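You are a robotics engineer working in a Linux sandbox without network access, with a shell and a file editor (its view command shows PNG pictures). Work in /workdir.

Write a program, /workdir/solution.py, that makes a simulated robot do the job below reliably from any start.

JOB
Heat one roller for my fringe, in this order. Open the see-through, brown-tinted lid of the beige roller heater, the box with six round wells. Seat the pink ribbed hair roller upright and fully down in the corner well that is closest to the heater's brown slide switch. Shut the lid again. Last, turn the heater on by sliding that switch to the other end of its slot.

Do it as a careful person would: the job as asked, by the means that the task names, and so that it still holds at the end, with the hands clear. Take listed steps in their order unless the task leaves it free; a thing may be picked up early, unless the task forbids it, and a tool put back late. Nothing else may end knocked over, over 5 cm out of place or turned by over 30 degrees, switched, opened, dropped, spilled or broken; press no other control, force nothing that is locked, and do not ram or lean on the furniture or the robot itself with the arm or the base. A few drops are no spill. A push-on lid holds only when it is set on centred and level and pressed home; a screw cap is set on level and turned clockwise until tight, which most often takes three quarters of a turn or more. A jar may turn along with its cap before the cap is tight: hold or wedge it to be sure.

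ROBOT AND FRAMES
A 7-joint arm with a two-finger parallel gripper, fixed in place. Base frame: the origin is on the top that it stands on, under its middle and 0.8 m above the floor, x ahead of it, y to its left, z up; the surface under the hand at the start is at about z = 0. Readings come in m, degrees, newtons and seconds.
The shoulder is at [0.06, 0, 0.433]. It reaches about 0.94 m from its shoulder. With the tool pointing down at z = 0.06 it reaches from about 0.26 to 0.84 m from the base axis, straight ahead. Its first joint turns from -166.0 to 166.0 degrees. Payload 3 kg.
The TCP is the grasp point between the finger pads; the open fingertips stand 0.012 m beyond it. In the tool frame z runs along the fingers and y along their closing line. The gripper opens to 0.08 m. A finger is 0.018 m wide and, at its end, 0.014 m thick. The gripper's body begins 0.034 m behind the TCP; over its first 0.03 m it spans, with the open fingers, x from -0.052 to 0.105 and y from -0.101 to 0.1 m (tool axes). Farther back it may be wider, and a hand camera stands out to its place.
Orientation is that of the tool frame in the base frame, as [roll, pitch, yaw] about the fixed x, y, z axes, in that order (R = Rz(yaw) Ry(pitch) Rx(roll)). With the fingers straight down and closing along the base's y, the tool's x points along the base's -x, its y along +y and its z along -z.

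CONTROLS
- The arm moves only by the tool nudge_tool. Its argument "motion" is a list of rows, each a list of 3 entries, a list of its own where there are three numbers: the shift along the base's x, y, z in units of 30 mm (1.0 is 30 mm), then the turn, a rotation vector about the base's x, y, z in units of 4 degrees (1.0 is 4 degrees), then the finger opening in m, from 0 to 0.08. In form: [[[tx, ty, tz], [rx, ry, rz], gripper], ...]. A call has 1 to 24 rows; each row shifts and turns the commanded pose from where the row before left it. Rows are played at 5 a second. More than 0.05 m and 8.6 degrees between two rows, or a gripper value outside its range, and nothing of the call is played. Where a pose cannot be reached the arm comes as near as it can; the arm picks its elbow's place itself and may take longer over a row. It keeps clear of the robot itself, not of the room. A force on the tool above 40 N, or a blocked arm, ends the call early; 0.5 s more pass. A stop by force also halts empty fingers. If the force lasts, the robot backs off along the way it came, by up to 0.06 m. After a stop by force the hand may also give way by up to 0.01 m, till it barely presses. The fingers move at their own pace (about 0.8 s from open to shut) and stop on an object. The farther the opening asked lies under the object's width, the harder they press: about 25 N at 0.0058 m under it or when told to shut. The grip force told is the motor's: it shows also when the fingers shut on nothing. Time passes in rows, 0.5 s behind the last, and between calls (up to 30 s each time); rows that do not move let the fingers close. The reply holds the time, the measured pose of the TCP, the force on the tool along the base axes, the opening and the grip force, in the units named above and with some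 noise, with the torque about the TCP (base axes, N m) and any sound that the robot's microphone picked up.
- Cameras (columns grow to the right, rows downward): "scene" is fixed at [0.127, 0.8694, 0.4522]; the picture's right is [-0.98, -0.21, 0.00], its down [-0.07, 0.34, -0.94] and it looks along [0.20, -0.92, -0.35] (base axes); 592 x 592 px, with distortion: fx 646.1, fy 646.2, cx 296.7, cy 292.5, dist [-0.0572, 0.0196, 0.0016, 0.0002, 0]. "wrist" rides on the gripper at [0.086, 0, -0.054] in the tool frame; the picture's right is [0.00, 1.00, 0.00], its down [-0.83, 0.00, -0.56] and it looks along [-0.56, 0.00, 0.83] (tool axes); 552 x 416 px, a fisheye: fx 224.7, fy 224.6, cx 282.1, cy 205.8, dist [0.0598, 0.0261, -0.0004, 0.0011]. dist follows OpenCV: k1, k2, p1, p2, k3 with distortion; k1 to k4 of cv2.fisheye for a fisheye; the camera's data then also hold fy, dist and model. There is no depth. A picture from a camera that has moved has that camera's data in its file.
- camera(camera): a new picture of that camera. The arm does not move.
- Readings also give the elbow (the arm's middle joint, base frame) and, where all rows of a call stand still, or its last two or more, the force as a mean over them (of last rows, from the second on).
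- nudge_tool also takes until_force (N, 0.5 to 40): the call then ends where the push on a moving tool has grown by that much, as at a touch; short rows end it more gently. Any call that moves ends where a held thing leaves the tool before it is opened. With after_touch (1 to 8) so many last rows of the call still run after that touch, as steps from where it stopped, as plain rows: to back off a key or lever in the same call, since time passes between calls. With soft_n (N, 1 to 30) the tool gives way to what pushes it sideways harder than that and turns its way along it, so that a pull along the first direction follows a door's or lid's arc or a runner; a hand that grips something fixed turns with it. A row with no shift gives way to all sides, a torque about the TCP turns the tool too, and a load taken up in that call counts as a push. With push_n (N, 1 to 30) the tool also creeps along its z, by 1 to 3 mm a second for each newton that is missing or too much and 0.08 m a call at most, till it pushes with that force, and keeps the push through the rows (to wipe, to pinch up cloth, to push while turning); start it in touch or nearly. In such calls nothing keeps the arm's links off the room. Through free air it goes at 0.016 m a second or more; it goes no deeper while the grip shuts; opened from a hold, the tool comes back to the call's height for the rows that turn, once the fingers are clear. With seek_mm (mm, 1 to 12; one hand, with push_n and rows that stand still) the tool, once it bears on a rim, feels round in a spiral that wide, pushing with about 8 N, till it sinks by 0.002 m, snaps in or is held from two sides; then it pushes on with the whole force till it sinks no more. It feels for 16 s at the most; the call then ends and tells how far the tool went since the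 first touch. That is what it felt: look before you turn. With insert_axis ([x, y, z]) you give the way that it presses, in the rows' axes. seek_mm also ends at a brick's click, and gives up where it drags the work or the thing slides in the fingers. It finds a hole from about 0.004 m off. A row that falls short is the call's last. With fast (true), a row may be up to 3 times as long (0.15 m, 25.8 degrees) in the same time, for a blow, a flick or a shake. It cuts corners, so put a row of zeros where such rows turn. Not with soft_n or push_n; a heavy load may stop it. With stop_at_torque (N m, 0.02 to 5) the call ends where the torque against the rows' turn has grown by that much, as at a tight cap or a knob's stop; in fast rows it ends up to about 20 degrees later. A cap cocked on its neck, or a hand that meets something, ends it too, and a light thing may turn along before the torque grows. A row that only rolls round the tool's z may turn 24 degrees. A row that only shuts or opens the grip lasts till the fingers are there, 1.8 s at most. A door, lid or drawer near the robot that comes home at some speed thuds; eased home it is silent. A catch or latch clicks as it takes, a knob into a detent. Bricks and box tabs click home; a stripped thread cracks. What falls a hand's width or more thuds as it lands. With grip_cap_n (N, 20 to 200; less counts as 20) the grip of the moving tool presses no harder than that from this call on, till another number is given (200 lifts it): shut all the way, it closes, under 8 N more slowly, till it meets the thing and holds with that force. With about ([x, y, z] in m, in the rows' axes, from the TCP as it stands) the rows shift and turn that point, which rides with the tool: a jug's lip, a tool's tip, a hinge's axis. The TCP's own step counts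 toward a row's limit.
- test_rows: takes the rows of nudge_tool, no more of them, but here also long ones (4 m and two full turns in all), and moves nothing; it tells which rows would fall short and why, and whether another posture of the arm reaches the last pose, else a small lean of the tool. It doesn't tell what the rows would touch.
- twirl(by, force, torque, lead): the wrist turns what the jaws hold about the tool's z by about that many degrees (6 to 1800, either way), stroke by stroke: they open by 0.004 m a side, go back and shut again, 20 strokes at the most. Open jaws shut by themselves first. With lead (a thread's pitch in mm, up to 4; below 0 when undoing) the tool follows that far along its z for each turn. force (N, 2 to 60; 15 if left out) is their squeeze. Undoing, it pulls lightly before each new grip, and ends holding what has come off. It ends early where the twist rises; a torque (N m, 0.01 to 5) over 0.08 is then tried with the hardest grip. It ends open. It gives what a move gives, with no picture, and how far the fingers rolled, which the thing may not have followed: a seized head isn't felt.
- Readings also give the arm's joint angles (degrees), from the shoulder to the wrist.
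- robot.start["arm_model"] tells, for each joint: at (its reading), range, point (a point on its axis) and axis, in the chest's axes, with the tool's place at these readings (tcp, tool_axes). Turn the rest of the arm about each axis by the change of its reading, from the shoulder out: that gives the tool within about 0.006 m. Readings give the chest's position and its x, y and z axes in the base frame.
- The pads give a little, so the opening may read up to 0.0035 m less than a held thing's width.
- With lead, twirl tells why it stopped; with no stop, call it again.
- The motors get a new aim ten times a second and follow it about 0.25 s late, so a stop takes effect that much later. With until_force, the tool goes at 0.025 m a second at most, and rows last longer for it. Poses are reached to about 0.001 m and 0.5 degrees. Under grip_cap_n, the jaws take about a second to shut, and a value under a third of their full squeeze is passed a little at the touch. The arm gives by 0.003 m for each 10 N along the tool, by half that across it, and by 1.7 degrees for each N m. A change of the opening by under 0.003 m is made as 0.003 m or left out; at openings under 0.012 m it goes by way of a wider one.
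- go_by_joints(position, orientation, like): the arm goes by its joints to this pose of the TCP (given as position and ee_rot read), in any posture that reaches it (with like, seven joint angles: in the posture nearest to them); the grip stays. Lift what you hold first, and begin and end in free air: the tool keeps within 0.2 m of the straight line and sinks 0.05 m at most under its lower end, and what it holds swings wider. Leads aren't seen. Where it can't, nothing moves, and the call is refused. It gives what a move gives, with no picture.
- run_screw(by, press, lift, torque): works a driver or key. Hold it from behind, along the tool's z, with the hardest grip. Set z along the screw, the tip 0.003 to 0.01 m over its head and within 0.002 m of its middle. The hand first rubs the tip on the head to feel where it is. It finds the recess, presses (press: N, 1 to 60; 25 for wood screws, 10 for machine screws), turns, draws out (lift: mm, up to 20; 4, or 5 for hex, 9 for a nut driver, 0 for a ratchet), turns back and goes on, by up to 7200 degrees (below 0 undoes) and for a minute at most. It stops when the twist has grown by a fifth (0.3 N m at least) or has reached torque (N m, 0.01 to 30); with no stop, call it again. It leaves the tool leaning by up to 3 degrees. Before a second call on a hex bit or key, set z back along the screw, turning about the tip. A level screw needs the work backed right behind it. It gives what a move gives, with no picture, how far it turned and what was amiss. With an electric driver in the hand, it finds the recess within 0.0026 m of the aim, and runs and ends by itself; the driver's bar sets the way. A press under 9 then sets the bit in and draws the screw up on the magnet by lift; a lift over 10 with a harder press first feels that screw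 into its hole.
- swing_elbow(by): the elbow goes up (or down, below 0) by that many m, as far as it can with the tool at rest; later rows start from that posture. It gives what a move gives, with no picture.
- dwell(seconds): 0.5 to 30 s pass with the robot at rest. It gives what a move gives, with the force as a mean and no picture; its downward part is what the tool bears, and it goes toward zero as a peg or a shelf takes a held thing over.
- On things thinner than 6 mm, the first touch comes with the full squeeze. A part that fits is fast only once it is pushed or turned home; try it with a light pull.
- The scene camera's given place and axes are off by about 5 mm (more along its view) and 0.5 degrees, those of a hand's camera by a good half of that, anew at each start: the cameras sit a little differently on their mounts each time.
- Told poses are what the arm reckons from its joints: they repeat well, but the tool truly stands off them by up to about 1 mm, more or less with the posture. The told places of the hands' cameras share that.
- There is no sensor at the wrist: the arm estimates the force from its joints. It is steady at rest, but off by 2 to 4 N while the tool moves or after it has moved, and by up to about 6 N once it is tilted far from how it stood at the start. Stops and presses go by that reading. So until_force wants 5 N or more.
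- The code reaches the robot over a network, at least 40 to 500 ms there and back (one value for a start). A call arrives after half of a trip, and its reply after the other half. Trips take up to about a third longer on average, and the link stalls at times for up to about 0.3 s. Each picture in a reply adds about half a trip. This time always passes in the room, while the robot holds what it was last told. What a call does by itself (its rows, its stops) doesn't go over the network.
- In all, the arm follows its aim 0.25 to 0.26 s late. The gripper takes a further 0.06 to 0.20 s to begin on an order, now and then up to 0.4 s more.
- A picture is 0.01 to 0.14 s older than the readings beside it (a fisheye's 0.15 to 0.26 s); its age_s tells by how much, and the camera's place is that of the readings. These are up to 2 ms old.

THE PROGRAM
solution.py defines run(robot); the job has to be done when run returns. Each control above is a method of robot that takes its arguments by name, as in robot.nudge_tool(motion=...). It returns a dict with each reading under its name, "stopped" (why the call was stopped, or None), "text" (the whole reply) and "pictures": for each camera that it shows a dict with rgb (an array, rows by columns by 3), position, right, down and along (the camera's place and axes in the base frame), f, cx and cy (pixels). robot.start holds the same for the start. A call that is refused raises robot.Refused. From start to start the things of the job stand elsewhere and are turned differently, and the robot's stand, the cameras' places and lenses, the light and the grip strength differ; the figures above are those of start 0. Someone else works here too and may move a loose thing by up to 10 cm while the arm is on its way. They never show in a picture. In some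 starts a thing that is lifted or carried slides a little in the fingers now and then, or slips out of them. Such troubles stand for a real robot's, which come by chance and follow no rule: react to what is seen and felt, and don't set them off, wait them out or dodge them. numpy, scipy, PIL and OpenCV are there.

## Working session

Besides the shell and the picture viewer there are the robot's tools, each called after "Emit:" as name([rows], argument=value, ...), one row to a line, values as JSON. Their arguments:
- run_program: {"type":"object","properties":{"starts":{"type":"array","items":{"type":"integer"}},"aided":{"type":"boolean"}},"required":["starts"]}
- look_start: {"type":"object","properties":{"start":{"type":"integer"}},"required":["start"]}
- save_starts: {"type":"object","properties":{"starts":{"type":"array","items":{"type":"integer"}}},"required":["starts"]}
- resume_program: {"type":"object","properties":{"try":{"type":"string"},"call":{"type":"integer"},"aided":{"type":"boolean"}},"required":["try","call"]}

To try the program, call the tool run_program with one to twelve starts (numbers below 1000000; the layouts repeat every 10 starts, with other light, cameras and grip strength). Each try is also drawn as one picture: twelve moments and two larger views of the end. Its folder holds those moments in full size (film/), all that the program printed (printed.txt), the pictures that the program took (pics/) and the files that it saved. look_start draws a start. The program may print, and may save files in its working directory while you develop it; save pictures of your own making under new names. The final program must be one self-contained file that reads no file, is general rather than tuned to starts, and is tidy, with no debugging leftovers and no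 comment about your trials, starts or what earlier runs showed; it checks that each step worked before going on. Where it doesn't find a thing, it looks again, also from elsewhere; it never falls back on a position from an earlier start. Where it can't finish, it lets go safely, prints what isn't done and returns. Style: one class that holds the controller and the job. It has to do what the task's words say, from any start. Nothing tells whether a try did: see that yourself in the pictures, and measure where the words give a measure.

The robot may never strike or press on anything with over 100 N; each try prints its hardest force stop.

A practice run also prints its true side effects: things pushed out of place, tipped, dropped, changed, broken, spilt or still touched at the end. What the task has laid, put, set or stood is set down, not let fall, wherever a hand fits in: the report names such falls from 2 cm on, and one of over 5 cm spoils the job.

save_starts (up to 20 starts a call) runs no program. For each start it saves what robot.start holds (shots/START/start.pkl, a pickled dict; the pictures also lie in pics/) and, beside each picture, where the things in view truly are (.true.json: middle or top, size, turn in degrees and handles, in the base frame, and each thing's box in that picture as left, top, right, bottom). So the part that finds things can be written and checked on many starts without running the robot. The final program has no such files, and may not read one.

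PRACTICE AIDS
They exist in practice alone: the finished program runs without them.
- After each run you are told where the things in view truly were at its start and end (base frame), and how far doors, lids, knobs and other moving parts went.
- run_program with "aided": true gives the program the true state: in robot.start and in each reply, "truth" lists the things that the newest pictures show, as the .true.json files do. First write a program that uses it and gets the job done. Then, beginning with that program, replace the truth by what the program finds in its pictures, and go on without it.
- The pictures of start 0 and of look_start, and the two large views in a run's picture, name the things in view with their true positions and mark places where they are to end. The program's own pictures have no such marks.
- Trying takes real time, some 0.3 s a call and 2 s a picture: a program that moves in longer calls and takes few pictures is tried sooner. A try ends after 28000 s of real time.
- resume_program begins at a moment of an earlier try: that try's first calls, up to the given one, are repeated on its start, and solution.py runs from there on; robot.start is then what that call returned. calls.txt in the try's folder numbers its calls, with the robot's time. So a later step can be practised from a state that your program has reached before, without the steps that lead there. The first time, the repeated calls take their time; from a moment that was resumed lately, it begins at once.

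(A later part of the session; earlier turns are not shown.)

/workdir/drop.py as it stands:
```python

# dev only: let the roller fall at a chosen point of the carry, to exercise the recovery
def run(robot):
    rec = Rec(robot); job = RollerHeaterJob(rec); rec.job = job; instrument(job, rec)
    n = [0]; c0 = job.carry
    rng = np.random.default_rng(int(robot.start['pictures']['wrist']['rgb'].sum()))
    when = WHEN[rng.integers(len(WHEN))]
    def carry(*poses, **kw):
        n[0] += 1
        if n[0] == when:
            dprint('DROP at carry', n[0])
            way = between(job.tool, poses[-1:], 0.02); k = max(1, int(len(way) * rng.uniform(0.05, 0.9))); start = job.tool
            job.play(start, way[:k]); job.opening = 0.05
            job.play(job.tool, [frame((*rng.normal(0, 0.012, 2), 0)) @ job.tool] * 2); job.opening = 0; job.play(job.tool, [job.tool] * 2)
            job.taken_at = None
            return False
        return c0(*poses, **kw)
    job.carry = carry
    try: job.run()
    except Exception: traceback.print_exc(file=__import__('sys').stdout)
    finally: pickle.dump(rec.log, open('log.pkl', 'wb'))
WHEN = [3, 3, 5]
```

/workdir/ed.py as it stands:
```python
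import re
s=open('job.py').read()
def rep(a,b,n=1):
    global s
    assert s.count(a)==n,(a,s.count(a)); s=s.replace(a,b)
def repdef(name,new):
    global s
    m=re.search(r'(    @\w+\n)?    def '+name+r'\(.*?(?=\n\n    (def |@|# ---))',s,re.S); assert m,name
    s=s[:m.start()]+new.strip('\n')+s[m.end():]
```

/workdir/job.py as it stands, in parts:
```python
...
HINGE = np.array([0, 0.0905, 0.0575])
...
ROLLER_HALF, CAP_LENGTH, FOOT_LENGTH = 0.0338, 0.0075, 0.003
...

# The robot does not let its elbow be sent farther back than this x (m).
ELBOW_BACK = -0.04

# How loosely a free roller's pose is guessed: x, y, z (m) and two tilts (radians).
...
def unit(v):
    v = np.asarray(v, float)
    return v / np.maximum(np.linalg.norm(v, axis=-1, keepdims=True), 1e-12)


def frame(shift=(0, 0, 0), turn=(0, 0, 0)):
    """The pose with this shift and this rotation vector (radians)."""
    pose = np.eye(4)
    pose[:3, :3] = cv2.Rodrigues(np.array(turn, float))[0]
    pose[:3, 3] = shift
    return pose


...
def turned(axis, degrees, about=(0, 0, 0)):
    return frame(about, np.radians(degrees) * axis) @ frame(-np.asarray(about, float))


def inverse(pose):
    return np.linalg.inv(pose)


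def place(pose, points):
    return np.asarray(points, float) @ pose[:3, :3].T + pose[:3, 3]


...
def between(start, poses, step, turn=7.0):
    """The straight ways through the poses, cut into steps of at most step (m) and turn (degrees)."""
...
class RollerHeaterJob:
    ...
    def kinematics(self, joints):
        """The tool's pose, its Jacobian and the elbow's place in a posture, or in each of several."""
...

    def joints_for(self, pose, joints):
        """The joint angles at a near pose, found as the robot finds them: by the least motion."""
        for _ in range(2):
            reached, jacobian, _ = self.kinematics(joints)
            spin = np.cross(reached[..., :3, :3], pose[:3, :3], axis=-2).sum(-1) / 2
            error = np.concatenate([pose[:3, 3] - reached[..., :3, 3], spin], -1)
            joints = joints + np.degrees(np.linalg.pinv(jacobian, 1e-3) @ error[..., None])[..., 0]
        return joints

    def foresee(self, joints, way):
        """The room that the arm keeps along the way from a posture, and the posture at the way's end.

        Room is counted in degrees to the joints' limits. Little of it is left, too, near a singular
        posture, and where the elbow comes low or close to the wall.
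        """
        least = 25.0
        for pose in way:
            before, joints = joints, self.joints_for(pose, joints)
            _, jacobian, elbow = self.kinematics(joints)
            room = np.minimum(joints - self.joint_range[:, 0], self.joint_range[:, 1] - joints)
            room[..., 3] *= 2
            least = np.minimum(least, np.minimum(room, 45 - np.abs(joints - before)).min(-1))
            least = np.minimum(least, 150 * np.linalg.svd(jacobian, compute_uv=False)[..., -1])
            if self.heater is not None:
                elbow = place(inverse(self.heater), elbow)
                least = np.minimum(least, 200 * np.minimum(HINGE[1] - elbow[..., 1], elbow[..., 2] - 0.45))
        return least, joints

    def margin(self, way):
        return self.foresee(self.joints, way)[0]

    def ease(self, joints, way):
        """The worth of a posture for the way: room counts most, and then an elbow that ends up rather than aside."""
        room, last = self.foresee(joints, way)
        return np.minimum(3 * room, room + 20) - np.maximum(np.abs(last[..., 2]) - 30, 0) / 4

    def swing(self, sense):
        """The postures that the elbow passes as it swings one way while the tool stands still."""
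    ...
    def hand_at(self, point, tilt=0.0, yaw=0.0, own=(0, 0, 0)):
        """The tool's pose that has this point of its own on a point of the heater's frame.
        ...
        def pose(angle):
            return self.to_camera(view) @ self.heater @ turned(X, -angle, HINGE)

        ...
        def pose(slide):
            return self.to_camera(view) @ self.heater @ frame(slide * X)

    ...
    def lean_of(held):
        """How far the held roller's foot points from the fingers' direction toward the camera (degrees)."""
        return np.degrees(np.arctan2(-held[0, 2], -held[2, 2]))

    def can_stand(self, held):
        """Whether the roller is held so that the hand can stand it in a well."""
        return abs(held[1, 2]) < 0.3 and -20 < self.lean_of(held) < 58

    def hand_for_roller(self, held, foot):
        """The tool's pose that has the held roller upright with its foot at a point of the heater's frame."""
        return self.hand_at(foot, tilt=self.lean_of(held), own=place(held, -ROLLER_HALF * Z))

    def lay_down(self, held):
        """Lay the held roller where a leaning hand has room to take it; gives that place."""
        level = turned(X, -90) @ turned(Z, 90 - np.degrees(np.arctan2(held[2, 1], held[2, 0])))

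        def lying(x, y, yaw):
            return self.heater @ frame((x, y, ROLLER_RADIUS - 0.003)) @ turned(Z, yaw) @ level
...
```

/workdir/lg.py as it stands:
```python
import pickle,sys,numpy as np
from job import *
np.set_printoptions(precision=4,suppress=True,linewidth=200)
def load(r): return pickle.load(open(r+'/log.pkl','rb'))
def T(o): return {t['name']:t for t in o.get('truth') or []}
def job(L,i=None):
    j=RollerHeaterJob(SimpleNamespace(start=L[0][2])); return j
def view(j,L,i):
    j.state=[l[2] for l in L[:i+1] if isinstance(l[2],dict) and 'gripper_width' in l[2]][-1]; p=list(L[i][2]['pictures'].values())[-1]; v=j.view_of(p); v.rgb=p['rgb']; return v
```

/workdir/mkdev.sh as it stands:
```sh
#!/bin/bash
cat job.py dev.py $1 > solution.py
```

```bash
tail -26 /tmp/bash_jobs.1000/cc68f19e0400/stdout | cut -c1-150
```

```text
BAD 52 start22 calls 108 swings 15 room -1 pick0@0 fall(-0.07,0.02,0.06,23) pick90@23 fall(-0.04,-0.18,0.00,179) pick45@179 !LIMIT86 touch !LIMIT94 Tr
BAD 53 start23 calls 162 swings 24 room -1 pick0@45 fall(0.05,0.00,0.06,249) pick90e@159 pick45@120 !LIMIT83 touch !LIMIT99 pick7@0 Trouble: the rolle
BAD 54 start24 calls 107 swings 11 room -1 pick0@0 fall(-0.02,-0.24,0.00,46) pick45@46 !LIMIT62  5s
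BAD 55 start25 calls 95 swings 15 room -1 pick0@0 fall(-0.01,-0.20,0.00,133) pick45@133 !LIMIT72 touch !LIMIT81 Trouble: the roller could not be carri
BAD 62 start2 calls 108 swings 17 room -1 pick0@0 fall(0.04,-0.03,0.06,315) pick90@135 pick45@30 !LIMIT84 touch !LIMIT94 Trouble: the roller could not
BAD 63 start3 calls 90 swings 13 room -1 pick0@45 fall(0.04,-0.01,0.06,137) pick45@137 !LIMIT65 Trouble: the arm does not reach a pose that it needs. 
BAD 72 start12 calls 86 swings 15 room -1 pick0@0 fall(-0.02,-0.20,0.00,125) pick45@125 !LIMIT61 touch !LIMIT72 Trouble: the roller could not be carri
BAD 73 start13 calls 138 swings 15 room -1 pick0@45 fall(0.00,-0.27,0.00,163) pick45@163 fall(0.06,-0.28,0.00,117) pick45@117 !LIMIT76 pick90@117 pick
BAD 82 start22 calls 117 swings 16 room -1 pick0@0 fall(0.02,-0.12,0.00,110) pick90e@200 pick45@30 !LIMIT93 touch !LIMIT103 Trouble: the roller could 
BAD 83 start23 calls 102 swings 13 room -1 pick0@45 fall(-0.05,-0.17,0.00,147) pick90@147 pick45@30 !LIMIT78 touch !LIMIT88 Trouble: the roller could 
BAD 84 start24 calls 129 swings 13 room -1 pick0@0 fall(-0.08,-0.10,0.00,264) pick90e@174 pick45@120 !LIMIT84  10s
BAD 85 start25 calls 108 swings 17 room -1 pick0@0 fall(-0.11,-0.19,0.00,239) pick90@59 pick45@30 !LIMIT84 touch !LIMIT94 Trouble: the roller could no
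BAD 90 start0 calls 328 swings 51 room 10 pick0@0 fall(0.02,0.03,0.06,309) !HIT59 touch !HIT69 touch !HIT78 touch !HIT86 touch !HIT94 touch !HIT105 to
BAD 92 start2 calls 86 swings 13 room -1 pick0@0 fall(0.02,-0.21,0.00,1) pick45@1 !LIMIT62 touch !LIMIT72 Trouble: the roller could not be carried to 
BAD 93 start3 calls 147 swings 18 room -1 pick0@45 fall(-0.05,-0.20,0.00,159) pick90@159 pick45@30 !LIMIT86 fall(-0.07,-0.19,0.00,97) pick90@97 pick45
BAD 95 start5 calls 109 swings 16 room -1 pick0@0 fall(-0.07,-0.13,0.00,180) pick90@180 pick45@30 !LIMIT85 touch !LIMIT95 Trouble: the roller could no
BAD 102 start12 calls 109 swings 13 room -1 pick0@0 fall(-0.02,-0.02,0.06,261) pick90e@171 pick45@120 !LIMIT85 touch !LIMIT95 Trouble: the roller coul
BAD 103 start13 calls 104 swings 13 room -1 pick0@45 fall(-0.05,-0.27,0.00,266) pick90@86 pick45@30 !LIMIT80 touch !LIMIT90 Trouble: the roller could 
BAD 105 start15 calls 109 swings 13 room -1 pick0@0 fall(0.04,-0.03,0.06,264) pick90@84 pick45@30 !LIMIT86 !DROPPED0.09 !LIMIT94 Trouble: the roller c
BAD 109 start19 calls 115 swings 21 room 1 pick0@0 fall(0.07,-0.04,0.06,181) pick45@181 !HIT60  6s
BAD 113 start23 calls 87 swings 13 room -1 pick0@45 fall(-0.06,-0.31,0.00,221) pick45@221 !LIMIT64 touch !LIMIT73 Trouble: the roller could not be car
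BAD 115 start25 calls 106 swings 15 room -1 pick0@0 fall(-0.13,-0.19,0.00,148) pick90e@58 pick45@120 !LIMIT82 touch !LIMIT92 Trouble: the roller could
bad 33 of 120 room pct [-1.    -1.     2.822] sig [0.021 0.046 0.056] swings 17.241666666666667 picks [ 0 32 39 33  7  9]
BAD 90 start0 calls 327 swings 52 room 9 pick0@0 fall(0.02,0.03,0.06,309) !HIT57 touch !HIT67 touch !HIT76 touch !HIT84 touch !HIT92 touch !HIT103 tou
BAD 109 start19 calls 110 swings 19 room 6 pick0@0 fall(0.07,-0.04,0.06,181) pick45@181 !HIT59  6s
bad 2 of 120 room pct [0.022 0.137 7.302] sig [0.021 0.03  0.053] swings 17.558333333333334 picks [ 0 32 36 36  9  7]
```

```bash
cd /workdir && cat > t19.py <<'E'
from lg import *
L=load('runs/018_start2035'); j=job(L); del L
R=j.joint_range
def room(q):
    p,J,e=j.kinematics(q); r=np.minimum(q-R[:,0],R[:,1]-q); r[3]*=2
    return min(r.min(),150*np.linalg.svd(J)[1][-1],200*(np.linalg.norm(e[:2]-(-0.19,0.165))-0.15),200*(e[2]-0.45))
def chain(pose,q):
    out=[]
    for sense in (1,-1):
        p=q.copy(); h=np.linalg.svd(j.kinematics(p)[1])[2][-1]*sense; c=[]
        for _ in range(120):
            f=np.linalg.svd(j.kinematics(p)[1])[2][-1]; h=f*np.sign(f@h); p=j.joints_for(pose,p+4*h)
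            if room(p)<-12: break
            c.append(p)
        out=out[::-1]+c
    return np.array(out)
j.heater=frame((0.376,0.231,0))@turned(Z,-135)
q0=np.array([132,46,-60,162,0,16,118.])
for z in (0.132,0.083):
  for yaw in (-8,0,4,8,12,16):
    q=q0.copy()
    for p in between(j.kinematics(q0)[0],[j.hand_at((0.0616,-0.0127,z),tilt=45,yaw=yaw)],0.003,0.5): q=j.joints_for(p,q)
    c=chain(p,q); r=np.array([room(x) for x in c]); k=np.argmax(r)
    print(z,yaw,round(r[k],1),np.round(c[k]).astype(int),' '.join(f'{x:.0f}' for x in r[::3]))
E
python t19.py
```

```text
0.132 -8 1.4 [130  48 -57 158   9  23 116] -11 -4 0 -2 -5 -8 -11
0.132 0 0.3 [131  48 -58 161   3  15 116] -11 -4 -0 -3 -5 -7 -10
0.132 4 -0.5 [132  48 -58 163   2  11 115] -10 -3 -1 -3 -5 -7 -9
0.132 8 -0.2 [132  49 -59 164  -5   7 119] -11 -4 -1 -3 -4 -6 -8 -10
0.132 12 -1.1 [132  50 -59 165  -9   3 120] -10 -3 -2 -3 -4 -5 -7 -8 -11
0.132 16 -1.5 [133  51 -59 166 -10  -1 119] -12 -5 -2 -3 -3 -4 -5 -6 -7 -9
0.083 -8 5.4 [124  56 -47 153  20  19 112] -11 -2 4 4 1 -2 -6 -10
0.083 0 4.9 [124  56 -46 156  15  11 113] -10 -1 5 3 1 -2 -5 -9
0.083 4 4.9 [124  56 -46 158  10   7 114] -11 -4 5 3 2 -1 -3 -6 -10
0.083 8 4.3 [125  57 -46 159   9   3 113] -11 -4 4 3 2 0 -2 -4 -8 -12
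0.083 12 4.1 [125  58 -47 160   5  -2 115] -10 -3 4 3 2 1 -0 -2 -4 -8
0.083 16 3.5 [126  59 -46 162   4  -6 114] -12 -4 3 3 3 2 2 1 0 -2 -5 -10
```

```bash
cd /workdir && cat > p2.py <<'E'
exec(open('ed.py').read())
repdef('hand_for_roller','''
    def hand_for_roller(self, held, foot):
        """The tool's pose that has the held roller upright with its foot at a point of the heater's frame.

        A hand that has to lean far is spared a few degrees, as the play in the well allows.
        """
        lean = self.lean_of(held)
        return self.hand_at(foot, tilt=lean - np.clip(lean - 40, 0, 5), own=place(held, -ROLLER_HALF * Z))
''')
rep('self.lean_of(held) < 58','self.lean_of(held) < 53')
open('job.py','w').write(s)
E
python p2.py; cp job.py job_v9.py; timeout 560 python sim.py 0 100 | cut -c1-150 | tail; ./mkdev.sh drop.py
```

```text
BAD 7 start7 calls 92 swings 19 room -1 pick0@0 fall(-0.03,-0.22,0.00,356) pick45@-4 fall(-0.09,-0.15,0.00,69) !LIMIT74 Trouble: the arm does not reac
BAD 90 start0 calls 327 swings 52 room 9 pick0@0 fall(0.02,0.03,0.06,309) !HIT57 touch !HIT67 touch !HIT76 touch !HIT84 touch !HIT92 touch !HIT103 tou
bad 2 of 100 room pct [-1.     5.156  7.302] sig [0.022 0.031 0.052] swings 17.47 picks [ 0 26 29 30  8  7]
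```

```bash
cd /workdir && python sim.py 7 0 v | sed -n '58,90p' | cut -c1-170
```

```text
57 [-0.127 -0.225  0.275] 38 0 0.08 [ 82  12 -20 129   6  40  65]   0.195 0.108
58 [ 0.042 -0.236  0.275] 38 0 0.08 [ 87 -11 -16 158  -6  33  83]   0.177 0.108
59 [-0.027 -0.305  0.275] 38 0 0.08 [ 91   3 -15 141   2  36  81]   0.201 0.108
60 [-0.027 -0.305  0.275] 38 0 0.08 [ 23   5  52 141  -7  36  88]  {'like': 1} 0.091 0.108
61 [-0.027 -0.305  0.275] 38 0 0.08 [ 18   6  57 140  -9  36  89]  {'like': 1} 0.079 0.108
62 [-0.026 -0.205  0.07 ] -4 45 0.06 [ 20  41  32 136  81  25  14]   0.15 0.076
63 [-0.026 -0.205  0.015] -4 45 0.06 [ 22  52  30 130  83  22   7]   0.146 0.076
64 [-0.026 -0.205  0.015] -4 45 0.032 [ 22  52  30 130  83  22   7]   0.146 0.076
65 [-0.026 -0.205  0.03 ] -4 45 0.032 [ 21  49  30 131  83  23   9]   0.146 0.076
66 [-0.026 -0.205  0.085] -4 45 0.032 [ 20  38  33 137  81  26  16]   0.152 0.076
67 [-0.026 -0.205  0.085] -4 45 0.032 [ 40  33  13 137  89  37  15]  {'like': 1} 0.187 0.076
68 [-0.026 -0.205  0.085] -4 45 0.032 [ 62  33  -7 137  94  47  15]  {'like': 1} 0.215 0.076
69 [-0.026 -0.205  0.085] -4 45 0.032 [ 83  37 -28 138 100  58  16]  {'like': 1} 0.21 0.076
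70 [-0.026 -0.205  0.085] -4 45 0.032 [ 88  38 -32 138 102  61  17]  {'like': 1} 0.205 0.076
71 [-0.029 -0.16   0.141] -4 0 0.032 [118  32 -49 144  61  27  64]   0.118 0.076
72 [-0.029 -0.16   0.141] 0 0 0.032 [117  31 -48 144  61  27  61]   0.118 0.076
fall(-0.09,-0.15,0.00,69)
73 [ 0.001 -0.109  0.138] 0 13 0 [126  37 -54 150  53  22  69] left  0.108 0.076
74 [ 0.001 -0.109  0.138] 0 13 0 [129  40 -57 150  58  25  66]  {'like': 1} 0.114 0.076
75 [ 0.001 -0.109  0.248] 0 13 0.08 [159  28 -95 155  28  35  83]  {'short': 1} 0.088 0.076
76 [ 0.001 -0.109  0.248] 0 13 0.08 [159  28 -95 155  28  35  83]  {'short': 1} 0.088 0.076
Trouble: the arm does not reach a pose that it needs.
77 [ 0.001 -0.109  0.248] 0 13 0.08 [159  28 -95 155  28  35  83]   0.088 0.076
78 [ 0.001 -0.111  0.257] 0 13 0.08 [162  28 -99 155  26  36  85]  {'short': 1} 0.09 0.076
79 [ 0.001 -0.111  0.257] 0 13 0.08 [162  28 -99 155  26  36  85]  {'short': 1} 0.09 0.076
80 [ 0.001 -0.111  0.257] 0 13 0.08 [162  28 -99 155  26  36  85]  {'short': 1} 0.09 0.076
The hand could not be drawn clear: the arm does not reach a pose that it needs.
81 [ 0.001 -0.111  0.257] 0 13 0.08 [162  28 -99 155  26  36  85]  {'short': 1} 0.09 0.076
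82 [ 0.001 -0.111  0.257] 0 13 0.08 [162  28 -99 155  26  36  85]  {'short': 1} 0.09 0.076
Trouble: the arm does not reach a pose that it needs.
83 [ 0.001 -0.111  0.257] 0 13 0.08 [162  28 -99 155  26  36  85]   0.09 0.076
84 [ 0.001 -0.111  0.257] 0 13 0.08 [162  28 -99 155  26  36  85]  {'short': 1} 0.09 0.076
85 [ 0.001 -0.111  0.257] 0 13 0.08 [162  28 -99 155  26  36  85]  {'short': 1} 0.09 0.076
```

```bash
cd /workdir && cat > p3.py <<'E'
exec(open('ed.py').read())
repdef('joints_for','''
    def joints_for(self, pose, joints):
        """The joint angles at a near pose, as the robot finds them: by the least motion that spares its post."""
        for _ in range(2):
            reached, jacobian, elbow = self.kinematics(joints)
            spin = np.cross(reached[..., :3, :3], pose[:3, :3], axis=-2).sum(-1) / 2
            away = (elbow - POST) * (1, 1, 0)
            too_near = POST_CLEARANCE - np.linalg.norm(away, axis=-1, keepdims=True)
            push = np.concatenate([unit(away), np.cross(elbow - reached[..., :3, 3], unit(away))], -1) * (too_near > 0)
            rates = np.concatenate([jacobian, push[..., None, :] @ jacobian * (np.arange(7) < 3)], -2)
            error = np.concatenate([pose[:3, 3] - reached[..., :3, 3], spin, too_near], -1)
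            joints = joints + np.degrees(np.linalg.pinv(rates, 1e-3) @ error[..., None])[..., 0]
        return joints
''')
rep('''# The robot does not let its elbow be sent farther back than this x (m).
ELBOW_BACK = -0.04
''','''# The robot keeps its elbow this far from the post on its stand, and is not sent farther back than this x (m).
POST, POST_CLEARANCE = np.array([-0.19, 0.18, 0]), 0.14
ELBOW_BACK = -0.04
''')
open('job.py','w').write(s)
E
python p3.py; cat lg.py; cat > t20.py <<'E'
from lg import *
import job as J, glob
cases=[]
for d in sorted(glob.glob('runs/018*')+glob.glob('runs/015*')+glob.glob('runs/014*')+glob.glob('runs/017*')+glob.glob('runs/016*')):
    L=load(d); j=job(L); prev=L[0][2]
    for i,(n,k,o) in enumerate(L):
        if not isinstance(o,dict) or 'joint angles' not in o: continue
        if n=='nudge_tool' and not o['stopped'] and not any('out of reach' in a for a in o):
            j.state=prev; p=j.tool; way=[]
            for t,r,g in k['motion']:
                m=frame(turn=np.radians(4*np.array(r)))@p; m[:3,3]=p[:3,3]+0.03*np.array(t); way.append(m); p=m
            J.POST_CLEARANCE=0; q=j.joints; dm=1
            for m in way: q=j.joints_for(m,q); dm=min(dm,np.linalg.norm((j.kinematics(q)[2]-J.POST)[:2]))
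            if dm<0.17: cases.append((d,i,j.joints,way,np.array(o['joint angles']),dm,q,np.array(o['elbow'])))
        prev=o
    del L
import pickle; pickle.dump(cases,open('cases.pkl','wb'))
J.POST_CLEARANCE=0.14
for d,i,q0,way,q1,dm,qf,e in cases:
    q=q0
    for m in way: q=j.joints_for(m,q)
    if max(np.abs(qf-q1).max(),np.abs(q-q1).max())>3: print(d[5:],i,f'dm {dm:.3f} free {np.abs(qf-q1).max():.0f} post {np.abs(q-q1).max():.0f}',np.round(e,3),np.round(q1).astype(int))
print(len(cases))
E
python t20.py | tail -60
```

```text
import pickle,sys,numpy as np
from job import *
np.set_printoptions(precision=4,suppress=True,linewidth=200)
def load(r): return pickle.load(open(r+'/log.pkl','rb'))
def T(o): return {t['name']:t for t in o.get('truth') or []}
def job(L,i=None):
    j=RollerHeaterJob(SimpleNamespace(start=L[0][2])); return j
def view(j,L,i):
    j.state=[l[2] for l in L[:i+1] if isinstance(l[2],dict) and 'gripper_width' in l[2]][-1]; p=list(L[i][2]['pictures'].values())[-1]; v=j.view_of(p); v.rgb=p['rgb']; return v
014_start23 44 dm 0.136 free 14 post 25 [-0.067  0.248  0.603] [134  57 -88 134  66  67  51]
014_start23 82 dm 0.103 free 11 post 3 [-0.065  0.092  0.72 ] [ -7 -31  68 158  43  44  68]
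014_start23 98 dm 0.109 free 3 post 18 [0.002 0.245 0.641] [-66 -38 144 149  94  21 -17]
014_start23 121 dm 0.073 free 27 post 5 [-0.033  0.154  0.706] [-32 -30  92 142  43  46  30]
014_start23 122 dm 0.128 free 8 post 4 [-0.034  0.158  0.703] [-33 -31  91 142  45  47  69]
014_start23 125 dm 0.117 free 6 post 1 [-0.097  0.072  0.71 ] [  3 -33  76 154  47  46  84]
014_start23 128 dm 0.137 free 6 post 5 [-0.032  0.155  0.705] [-34 -26 109 132  35  45  95]
014_start23 165 dm 0.131 free 0 post 4 [-0.097  0.273  0.519] [-49 -64 133 134  32  31 104]
014_start23 166 dm 0.112 free 11 post 2 [-0.08   0.259  0.576] [-49 -54 129 139  19  31 111]
014_start27 42 dm 0.139 free 18 post 24 [-0.068  0.25   0.6  ] [134  58 -88 133  66  67  51]
014_start27 163 dm 0.104 free 12 post 5 [-0.034  0.201  0.673] [-47 -33 122 160  66  19  58]
014_start28 47 dm 0.020 free 85 post 1060 [0.088 0.014 0.758] [ 71 -10 -16 156  -5  33 106]
014_start28 117 dm 0.093 free 13 post 3 [-0.054  0.107  0.72 ] [-12 -29  75 154  43  43  71]
014_start28 129 dm 0.135 free 4 post 3 [-0.107  0.045  0.71 ] [ 11 -35  68 160  48  46  82]
014_start28 167 dm 0.074 free 18 post 4 [-0.052  0.105  0.721] [-12 -28  74 154  42  43  72]
014_start28 179 dm 0.137 free 3 post 3 [-0.111  0.047  0.707] [ 10 -36  68 160  48  46  81]
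014_start29 46 dm 0.023 free 87 post 154 [0.09  0.012 0.758] [ 74 -10 -18 157  -6  33 106]
015_start23 162 dm 0.140 free 5 post 5 [-0.027  0.199  0.677] [132  32 -56 160  66  18  58]
015_start31 219 dm 0.131 free 6 post 4 [-0.042  0.226  0.646] [131  41 -61 159  79  25  41]
016_start106 123 dm 0.126 free 7 post 3 [-0.048  0.225  0.643] [132  42 -62 159  80  26  40]
016_start107 141 dm 0.149 free 6 post 6 [-0.019  0.197  0.681] [131  31 -56 161  63  16  60]
016_start111 132 dm 0.124 free 6 post 2 [-0.05   0.227  0.64 ] [133  42 -62 159  79  27  41]
016_start112 123 dm 0.141 free 5 post 5 [-0.028  0.2    0.676] [132  32 -57 160  65  18  58]
017_start32 125 dm 0.126 free 6 post 1 [-0.048  0.16   0.697] [ 148   38 -106  161   56   46   34]
018_start2013 44 dm 0.143 free 4 post 4 [-0.065  0.253  0.598] [133  58 -88 134  67  68  11]
018_start2035 155 dm 0.140 free 8 post 8 [-0.066  0.254  0.595] [130  51 -54 160   9  14 114]
018_start2035 157 dm 0.143 free 4 post 4 [-0.071  0.254  0.591] [131  52 -54 160  14  14 110]
018_start2035 160 dm 0.140 free 4 post 1 [-0.072  0.259  0.581] [130  53 -52 159  18  13 108]
018_start2035 168 dm 0.111 free 22 post 1 [-0.069  0.249  0.6  ] [131  50 -56 161  10  14 112]
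018_start2046 127 dm 0.126 free 6 post 3 [-0.048  0.226  0.643] [132  42 -62 159  79  26  42]
018_start2057 140 dm 0.147 free 5 post 5 [-0.022  0.198  0.68 ] [131  31 -56 160  64  17  58]
018_start2068 66 dm 0.136 free 4 post 3 [0.027 0.264 0.622] [110  44 -46 138  75  31  60]
018_start2068 131 dm 0.127 free 7 post 3 [-0.043  0.224  0.647] [132  41 -62 159  79  25  41]
018_start2079 133 dm 0.126 free 7 post 3 [-0.046  0.225  0.644] [132  41 -62 159  80  25  41]
018_start2080 123 dm 0.130 free 6 post 3 [-0.042  0.225  0.646] [131  41 -61 159  79  25  41]
018_start2091 131 dm 0.126 free 6 post 2 [-0.049  0.227  0.641] [133  42 -62 159  79  27  42]
018_start2127 44 dm 0.144 free 4 post 4 [-0.065  0.254  0.596] [133  59 -89 134  67  68  11]
018_start2127 140 dm 0.148 free 6 post 6 [-0.02   0.198  0.68 ] [131  31 -56 160  63  17  60]
162
```

```bash
cd /workdir && cp job.py job_v9post.py && cp job_v9.py job.py && cat > p4.py <<'E'
exec(open('ed.py').read())
repdef('foresee','''
    def foresee(self, joints, way):
        """The room that the arm keeps along the way from a posture, and how awkwardly its elbow goes.

        Room is counted in degrees to the joints' limits. Little of it is left, too, near a singular
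        posture, and where the elbow comes low or close to the wall. It is awkward for the elbow
        to pass close to the post, and to end aside rather than up.
        """
        least, nearest = 25.0, POST_CLEARANCE
        for pose in way:
            before, joints = joints, self.joints_for(pose, joints)
            _, jacobian, elbow = self.kinematics(joints)
            room = np.minimum(joints - self.joint_range[:, 0], self.joint_range[:, 1] - joints)
            room[..., 3] *= 2
            least = np.minimum(least, np.minimum(room, 45 - np.abs(joints - before)).min(-1))
            least = np.minimum(least, 150 * np.linalg.svd(jacobian, compute_uv=False)[..., -1])
            nearest = np.minimum(nearest, np.linalg.norm(elbow[..., :2] - POST, axis=-1))
            if self.heater is not None:
                elbow = place(inverse(self.heater), elbow)
                least = np.minimum(least, 200 * np.minimum(HINGE[1] - elbow[..., 1], elbow[..., 2] - 0.45))
        return least, 400 * (POST_CLEARANCE - nearest) + np.maximum(np.abs(joints[..., 2]) - 30, 0) / 4
''')
repdef('ease','''
    def ease(self, joints, way):
        """The worth of a posture for the way; room counts most where there is little of it."""
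        room, awkward = self.foresee(joints, way)
        return np.minimum(3 * room, room + 20) - awkward
''')
rep('''# The robot does not let its elbow be sent farther back than this x (m).
ELBOW_BACK = -0.04
''','''# The robot keeps its elbow this far from the post on its stand, and does not send it farther back than this x (m).
POST, POST_CLEARANCE = np.array([-0.19, 0.18]), 0.14
ELBOW_BACK = -0.04
''')
open('job.py','w').write(s)
s=open('sim.py').read()
rep("(-0.19,0.165))-0.15","(-0.19,0.18))-0.14")
open('sim.py','w').write(s)
E
python p4.py; cp job.py job_v10.py; (python sim.py 0 200 > sim_v10.txt; NODROP=1 python sim.py 0 40 > sim_v10n.txt) & sleep 570; cut -c1-170 sim_v10.txt sim_v10n.txt
```

```text
cut: sim_v10n.txt: No such file or directory
```

```bash
cd /workdir && sleep 200; cut -c1-200 sim_v10.txt sim_v10n.txt
```

```text
BAD 7 start7 calls 88 swings 15 room -1 pick0@0 fall(-0.03,-0.22,0.00,356) pick45@-4 fall(-0.09,-0.15,0.00,69) !LIMIT70 Trouble: the arm does not reach a pose that it needs. The hand could not be draw
BAD 90 start0 calls 320 swings 45 room 9 pick0@0 fall(0.02,0.03,0.06,309) !HIT53 touch !HIT62 touch !HIT71 touch !HIT79 touch !HIT88 touch !HIT98 touch Trouble: the roller could not be seated. Trouble
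BAD 109 start19 calls 107 swings 16 room 6 pick0@0 fall(0.07,-0.04,0.06,181) pick45@181 !HIT56  6s
BAD 139 start19 calls 121 swings 15 room 7 pick0@0 fall(0.04,-0.14,0.00,347) touch !HIT53 pick90@167 !HIT54 pick45@30  6s
BAD 151 start1 calls 120 swings 17 room 10 pick0@0 fall(0.03,-0.14,0.00,326) touch !HIT50 pick90@146 !HIT51 pick45@30  5s
BAD 158 start8 calls 307 swings 33 room 7 pick0@0 fall(-0.13,0.06,0.00,up) touch !HIT66 touch !HIT76 touch !HIT85 touch !HIT104 touch !HIT118 touch !HIT126 Trouble: the roller could not be seated. Tro
BAD 162 start12 calls 117 swings 14 room 6 pick0@0 fall(0.02,-0.14,0.00,76) touch !HIT52 pick90e@166 !HIT53 pick45@30  5s
bad 7 of 200 room pct [-1.     6.018  7.316] sig [0.021 0.028 0.033] swings 15.29 picks [ 0 42 60 75 12 11]
bad 0 of 40 room pct [5.982 6.018 7.32 ] sig [0.022 0.028 0.033] swings 14.45 picks [ 0 40]
```

```bash
cd /workdir && python sim.py 7 0 v | sed -n '62,74p' | cut -c1-170; NODROP=1 python sim.py 3 0 v | cut -c1-120 > a10.txt; cp job_v9.py job.py; NODROP=1 python sim.py 3 0 v | cut -c1-120 > a9.txt; cp job_v10.py job.py; cat a10.txt; echo; grep -n like a9.txt; tail -22 a9.txt
```

```text
61 [-0.026 -0.205  0.015] -4 45 0.032 [ 23  51  28 129  84  23   7]   0.149 0.082
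62 [-0.026 -0.205  0.03 ] -4 45 0.032 [ 23  48  29 131  84  24   9]   0.15 0.082
63 [-0.026 -0.205  0.085] -4 45 0.032 [ 21  38  31 137  82  26  16]   0.155 0.082
64 [-0.026 -0.205  0.085] -4 45 0.032 [ 42  33  12 137  89  38  15]  {'like': 1} 0.19 0.082
65 [-0.026 -0.205  0.085] -4 45 0.032 [ 63  33  -9 137  95  48  15]  {'like': 1} 0.217 0.082
66 [-0.026 -0.205  0.085] -4 45 0.032 [ 69  34 -14 137  96  51  15]  {'like': 1} 0.218 0.082
67 [-0.029 -0.16   0.141] -4 0 0.032 [100  24 -33 146  44  18  75]   0.106 0.082
68 [-0.029 -0.16   0.141] 0 0 0.032 [ 99  24 -32 146  44  18  72]   0.106 0.082
fall(-0.09,-0.15,0.00,69)
69 [ 0.001 -0.109  0.138] 0 13 0 [114  28 -47 153  31  15  84] left  0.095 0.082
70 [ 0.001 -0.109  0.138] 0 13 0 [129  39 -56 150  58  25  66]  {'like': 1} 0.114 0.082
71 [ 0.001 -0.109  0.248] 0 13 0.08 [158  31 -93 155  32  36  80]  {'short': 1} 0.096 0.082
72 [ 0.001 -0.109  0.248] 0 13 0.08 [158  31 -93 155  32  36  80]  {'short': 1} 0.096 0.082
1 [0.002 0.014 0.33 ]  0 0.08 [ 17 -19  18 154   8  44  28]   0.193 0.193
2 [0.002 0.014 0.33 ] 45 0 0.08 [ 43 -18  -9 155  -4  44  37]  {'like': 1} 0.206 0.193
3 [-0.02 -0.1   0.3 ] 0 0 0.08 [ 44 -11   7 153   2  38  94]   0.21 0.193
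4 [ 0.   -0.03  0.19] 0 0 0.08 [ 39   5   2 158  -1  17  86]   0.187 0.187
5 [ 0.   -0.03  0.19] 0 0 0.08 [ 94   8 -49 157  20  18  71]  {'like': 1} 0.051 0.187
6 [ 0.   -0.03  0.19] 0 0 0.08 [116  17 -66 155  42  23  56]  {'like': 1} 0.055 0.187
7 [ 0.   -0.03  0.19] 0 0 0.08 [126  30 -74 153  61  34  43]  {'like': 1} 0.089 0.187
8 [ 0.   -0.03  0.19] 0 0 0.08 [128  35 -76 152  65  38  41]  {'like': 1} 0.101 0.187
9 [ 0.    -0.035  0.167] 0 0 0.062 [123  36 -68 151  70  35  38]   0.107 0.107
10 [ 0.    -0.035  0.151] 0 0 0.062 [119  37 -63 150  73  34  36]   0.114 0.103
11 [ 0.    -0.035  0.127] 0 0 0.062 [114  40 -57 148  79  34  32]   0.126 0.103
12 [ 0.    -0.035  0.127] 0 0 0.04 [114  40 -57 148  79  34  32]   0.126 0.103
13 [ 0.    -0.027  0.14 ] 0 0 0.04 [115  39 -61 149  76  34  33]   0.12 0.103
14 [ 0.    -0.008  0.164] 0 0 0.04 [118  36 -67 150  70  35  34]   0.11 0.103
15 [0.    0.016 0.184] 0 0 0.04 [118  35 -73 151  66  37  34]   0.105 0.103
16 [0.    0.041 0.196] 0 4 0.04 [120  37 -76 151  63  36  34]   0.108 0.103
17 [0.    0.068 0.204] 0 9 0.04 [119  40 -77 151  62  35  34]   0.113 0.103
18 [0.    0.096 0.206] 0 13 0.04 [116  43 -75 150  62  32  33]   0.119 0.103
19 [0.    0.123 0.203] 0 18 0.04 [111  45 -72 149  63  28  31]   0.122 0.103
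20 [0.    0.149 0.194] 0 28 0.04 [108  52 -67 148  65  21  32]   0.122 0.103
21 [0.    0.166 0.185] 0 35 0.04 [106  58 -62 147  68  15  34]   0.116 0.103
22 [0.    0.177 0.178] 0 41 0.04 [105  62 -60 146  69  12  36]   0.111 0.103
23 [0.    0.177 0.178] 0 41 0.062 [105  62 -60 146  69  12  36]   0.111 0.103
24 [0.    0.163 0.215] 0 41 0.062 [114  62 -68 150  63  18  40]   0.128 0.103
25 [0.    0.163 0.225] 0 41 0.062 [115  62 -70 150  62  19  40]   0.132 0.103
26 [0.    0.06  0.255] 0 0 0.062 [128  38 -93 151  56  48  34]   0.117 0.103
27 [0.    0.06  0.255] 0 0 0.062 [ 135   18 -102  154   32   35   50]  {'like': 1} 0.067 0.103
28 [0.    0.06  0.255] 0 0 0.062 [ 141   13 -109  154   23   32   56]  {'like': 1} 0.062 0.103
29 [0.    0.06  0.275] 0 0 0.08 [ 146   18 -114  153   27   37   53]   0.086 0.086
30 [0.    0.06  0.275] 0 0 0.08 [ 133   35 -100  151   49   48   38]  {'like': 1} 0.113 0.086
31 [0.    0.06  0.275] 0 0 0.08 [127  60 -96 149  68  68  26]  {'like': 1} 0.172 0.086
32 [-0.1   -0.09   0.275] 38 0 0.08 [133  58 -88 134  66  67  12]   0.189 0.086
33 [-0.1   -0.09   0.275] 38 0 0.08 [131  33 -82 136  46  49  23]  {'like': 1} 0.119 0.086
34 [-0.1   -0.09   0.275] 38 0 0.08 [124  17 -74 138  26  40  37]  {'like': 1} 0.072 0.086
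35 [-0.1   -0.09   0.275] 38 0 0.08 [107   8 -58 139  11  37  47]  {'like': 1} 0.081 0.086
36 [-0.1   -0.09   0.275] 38 0 0.08 [ 74   5 -25 139   3  37  53]  {'like': 1} 0.172 0.086
37 [-0.2   -0.18   0.275] 38 0 0.08 [ 76  21 -20 116  10  45  56]   0.186 0.086
38 [ 0.    -0.18   0.275] 38 0 0.08 [ 82  -9 -21 155  -5  34  73]   0.17 0.086
39 [-0.1   -0.26   0.275] 38 0 0.08 [ 86  10 -18 132   5  39  70]   0.198 0.086
40 [-0.118 -0.187  0.1  ] 45 0 0.06 [ 73  34 -11 129  20  18  45]   0.215 0.086
41 [-0.118 -0.187  0.045] 45 0 0.06 [ 70  43  -7 125  22  13  43]   0.205 0.086
42 [-0.118 -0.187  0.045] 45 0 0.032 [ 70  43  -7 125  22  13  43]   0.205 0.086
43 [-0.118 -0.187  0.06 ] 45 0 0.032 [ 71  41  -8 126  22  15  43]   0.208 0.086
44 [-0.118 -0.187  0.131] 45 0 0.032 [ 75  30 -13 131  18  21  46]   0.212 0.086
45 [-0.118 -0.187  0.131] 45 0 0.032 [ 54  29   4 131  -6  20  63]  {'like': 1} 0.219 0.086
46 [-0.03  -0.16   0.131] 45 0 0.032 [ 54  21   3 149  -6  11  63]   0.189 0.086
47 [-0.03  -0.16   0.131] 0 0 0.032 [ 64  21  -4 148   8  11  98]   0.184 0.086
48 [ 0.062 -0.013  0.131] 0 0 0.032 [ 39  14   0 166   8   1  76]   0.117 0.086
49 [ 0.062 -0.013  0.112] 0 0 0.032 [ 38  18   1 164   8  -3  76]   0.145 0.086
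50 [ 0.062 -0.013  0.104] 0 0 0.032 [ 37  20   2 164   8  -4  76]   0.154 0.086
51 [ 0.062 -0.013  0.071] 0 0 0.032 [ 36  29   3 161   7 -10  76]   0.179 0.086
52 [ 0.062 -0.013  0.071] 0 0 0.048 [ 36  29   3 161   7 -10  76]   0.179 0.086
53 [ 0.062 -0.013  0.116] 0 0 0.048 [ 38  17   1 165   8  -2  76]   0.139 0.086
54 [ 0.062 -0.013  0.15 ] 0 0 0.048 [ 42   9  -4 167   7   5  77]   0.092 0.086
55 [ 0.06  -0.035  0.17 ] 0 0 0.048 [ 49   3  -8 168   3   9  84]   0.092 0.086
56 [-0.01  -0.035  0.17 ] 0 0 0.048 [ 49  10  -7 156   5  14  83]   0.154 0.086
57 [-0.01  -0.035  0.17 ] 0 0 0.048 [ 89  15 -41 154  33  17  62]  {'like': 1} 0.071 0.086
58 [-0.01  -0.035  0.17 ] 0 0 0.048 [111  24 -58 151  54  25  48]  {'like': 1} 0.083 0.086
59 [-0.01  -0.035  0.17 ] 0 0 0.048 [123  39 -69 149  70  38  38]  {'like': 1} 0.117 0.086
60 [-0.01  -0.035  0.225] 0 0 0.062 [136  36 -86 152  59  43  45]   0.105 0.086
61 [0.    0.06  0.255] 0 0 0.062 [128  34 -94 151  52  45  36]   0.107 0.086
62 [0.    0.171 0.205] 0 42 0.062 [109  59 -64 149  58  12  44]   0.124 0.086
63 [0.    0.18  0.182] 0 42 0.062 [104  59 -59 147  60   8  42]   0.115 0.086
64 [0.    0.18  0.182] 0 42 0.04 [104  59 -59 147  60   8  42]   0.115 0.086
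65 [0.    0.165 0.192] 0 35 0.04 [105  53 -63 149  59  12  39]   0.117 0.086
66 [0.    0.147 0.199] 0 28 0.04 [107  47 -67 150  58  17  37]   0.116 0.086
67 [0.    0.121 0.205] 0 18 0.04 [110  40 -72 151  56  24  36]   0.11 0.086
68 [0.    0.093 0.206] 0 13 0.04 [114  37 -74 151  55  28  37]   0.105 0.086
69 [0.    0.066 0.201] 0 9 0.04 [116  34 -75 152  56  30  38]   0.099 0.086
70 [0.    0.039 0.192] 0 4 0.04 [116  32 -72 152  58  31  38]   0.093 0.086
71 [0.    0.015 0.177] 0 0 0.04 [113  30 -67 151  62  31  36]   0.093 0.086
72 [ 0.    -0.008  0.157] 0 0 0.04 [111  32 -61 151  67  30  36]   0.1 0.086
73 [ 0.    -0.027  0.134] 0 0 0.04 [109  35 -54 149  73  29  34]   0.111 0.086
74 [ 0.    -0.035  0.12 ] 0 0 0.04 [107  36 -51 148  76  28  33]   0.117 0.086
75 [ 0.    -0.037  0.117] 0 0 0.04 [107  37 -50 147  77  28  33]   0.119 0.086
76 [ 0.    -0.037  0.117] 0 0 0.062 [107  37 -50 147  77  28  33]   0.119 0.086
77 [ 0.    -0.037  0.157] 0 0 0.062 [115  31 -60 151  66  29  40]   0.097 0.086
78 [ 0.    -0.035  0.167] 0 0 0.062 [117  29 -64 152  63  29  42]   0.091 0.086
79 [ 0.063 -0.085  0.141] 0 12 0.032 [134  34 -58 160  67  20  57]   0.077 0.077
80 [ 0.054 -0.074  0.092] 0 12 0.032 [118  41 -43 152  82  17  44]   0.09 0.077
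81 [ 0.054 -0.07   0.073] 0 12 0.032 [115  45 -39 150  88  17  39]   0.095 0.077
82 [ 0.054 -0.07   0.073] 0 12 0.011 [115  45 -39 150  88  17  39]   0.095 0.077
83 [ 0.054 -0.07   0.07 ] 0 12 0.011 [114  45 -39 149  89  17  38]   0.096 0.077
84 [ 0.075 -0.07   0.07 ] 0 12 0.011 [115  44 -37 151  94  16  35]   0.09 0.077
85 [ 0.073 -0.07   0.073] 0 12 0.011 [116  44 -38 152  92  16  36]   0.089 0.077
86 [ 0.073 -0.07   0.073] 0 12 0.032 [116  44 -38 152  92  16  36]   0.089 0.077
87 [ 0.073 -0.076  0.102] 0 12 0.032 [120  38 -43 156  82  15  45]   0.078 0.077
88 [ 0.063 -0.086  0.146] 0 12 0.032 [134  31 -59 161  62  18  61]   0.071 0.071
89 [ 0.    -0.035  0.167] 0 0 0.062 [114  26 -61 152  60  27  44]   0.084 0.071
90 [ 0.02 -0.08  0.22] 0 0 0.08 [151  21 -94 159  45  30  62]   0.063 0.057
Done: the roller is in its well, the lid is shut and the heater is on.
3 start3 calls 90 swings 17 room 6 pick0@45 ...FAIL 2s

2:2 [0.002 0.014 0.33 ] 45 0 0.08 [ 43 -18  -9 155  -4  44  37]  {'like': 1} 0.206 0.193
5:5 [ 0.   -0.03  0.19] 0 0 0.08 [ 94   8 -49 157  20  18  71]  {'like': 1} 0.051 0.187
6:6 [ 0.   -0.03  0.19] 0 0 0.08 [116  17 -66 155  42  23  56]  {'like': 1} 0.055 0.187
7:7 [ 0.   -0.03  0.19] 0 0 0.08 [126  30 -74 153  61  34  43]  {'like': 1} 0.089 0.187
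8:8 [ 0.   -0.03  0.19] 0 0 0.08 [128  35 -76 152  65  38  41]  {'like': 1} 0.101 0.187
27:27 [0.    0.06  0.255] 0 0 0.062 [ 135   18 -102  154   32   35   50]  {'like': 1} 0.067 0.103
28:28 [0.    0.06  0.255] 0 0 0.062 [ 141   13 -109  154   23   32   56]  {'like': 1} 0.062 0.103
30:30 [0.    0.06  0.275] 0 0 0.08 [ 133   35 -100  151   49   48   38]  {'like': 1} 0.113 0.086
31:31 [0.    0.06  0.275] 0 0 0.08 [127  60 -96 149  68  68  26]  {'like': 1} 0.172 0.086
33:33 [-0.1   -0.09   0.275] 38 0 0.08 [131  33 -82 136  46  49  23]  {'like': 1} 0.119 0.086
34:34 [-0.1   -0.09   0.275] 38 0 0.08 [124  17 -74 138  26  40  37]  {'like': 1} 0.072 0.086
35:35 [-0.1   -0.09   0.275] 38 0 0.08 [107   8 -58 139  11  37  47]  {'like': 1} 0.081 0.086
36:36 [-0.1   -0.09   0.275] 38 0 0.08 [ 74   5 -25 139   3  37  53]  {'like': 1} 0.172 0.086
45:45 [-0.118 -0.187  0.131] 45 0 0.032 [ 54  29   4 131  -6  20  63]  {'like': 1} 0.219 0.086
57:57 [-0.01  -0.035  0.17 ] 0 0 0.048 [ 89  15 -41 154  33  17  62]  {'like': 1} 0.071 0.086
58:58 [-0.01  -0.035  0.17 ] 0 0 0.048 [111  24 -58 151  54  25  48]  {'like': 1} 0.083 0.086
59:59 [-0.01  -0.035  0.17 ] 0 0 0.048 [123  39 -69 149  70  38  38]  {'like': 1} 0.117 0.086
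71 [0.    0.015 0.177] 0 0 0.04 [113  30 -67 151  62  31  36]   0.093 0.086
72 [ 0.    -0.008  0.157] 0 0 0.04 [111  32 -61 151  67  30  36]   0.1 0.086
73 [ 0.    -0.027  0.134] 0 0 0.04 [109  35 -54 149  73  29  34]   0.111 0.086
74 [ 0.    -0.035  0.12 ] 0 0 0.04 [107  36 -51 148  76  28  33]   0.117 0.086
75 [ 0.    -0.037  0.117] 0 0 0.04 [107  37 -50 147  77  28  33]   0.119 0.086
76 [ 0.    -0.037  0.117] 0 0 0.062 [107  37 -50 147  77  28  33]   0.119 0.086
77 [ 0.    -0.037  0.157] 0 0 0.062 [115  31 -60 151  66  29  40]   0.097 0.086
78 [ 0.    -0.035  0.167] 0 0 0.062 [117  29 -64 152  63  29  42]   0.091 0.086
79 [ 0.063 -0.085  0.141] 0 12 0.032 [134  34 -58 160  67  20  57]   0.077 0.077
80 [ 0.054 -0.074  0.092] 0 12 0.032 [118  41 -43 152  82  17  44]   0.09 0.077
81 [ 0.054 -0.07   0.073] 0 12 0.032 [115  45 -39 150  88  17  39]   0.095 0.077
82 [ 0.054 -0.07   0.073] 0 12 0.011 [115  45 -39 150  88  17  39]   0.095 0.077
83 [ 0.054 -0.07   0.07 ] 0 12 0.011 [114  45 -39 149  89  17  38]   0.096 0.077
84 [ 0.075 -0.07   0.07 ] 0 12 0.011 [115  44 -37 151  94  16  35]   0.09 0.077
85 [ 0.073 -0.07   0.073] 0 12 0.011 [116  44 -38 152  92  16  36]   0.089 0.077
86 [ 0.073 -0.07   0.073] 0 12 0.032 [116  44 -38 152  92  16  36]   0.089 0.077
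87 [ 0.073 -0.076  0.102] 0 12 0.032 [120  38 -43 156  82  15  45]   0.078 0.077
88 [ 0.063 -0.086  0.146] 0 12 0.032 [134  31 -59 161  62  18  61]   0.071 0.071
89 [ 0.    -0.035  0.167] 0 0 0.062 [114  26 -61 152  60  27  44]   0.084 0.071
90 [ 0.02 -0.08  0.22] 0 0 0.08 [151  21 -94 159  45  30  62]   0.063 0.057
Done: the roller is in its well, the lid is shut and the heater is on.
3 start3 calls 90 swings 17 room 6 pick0@45 ...FAIL 3s
```

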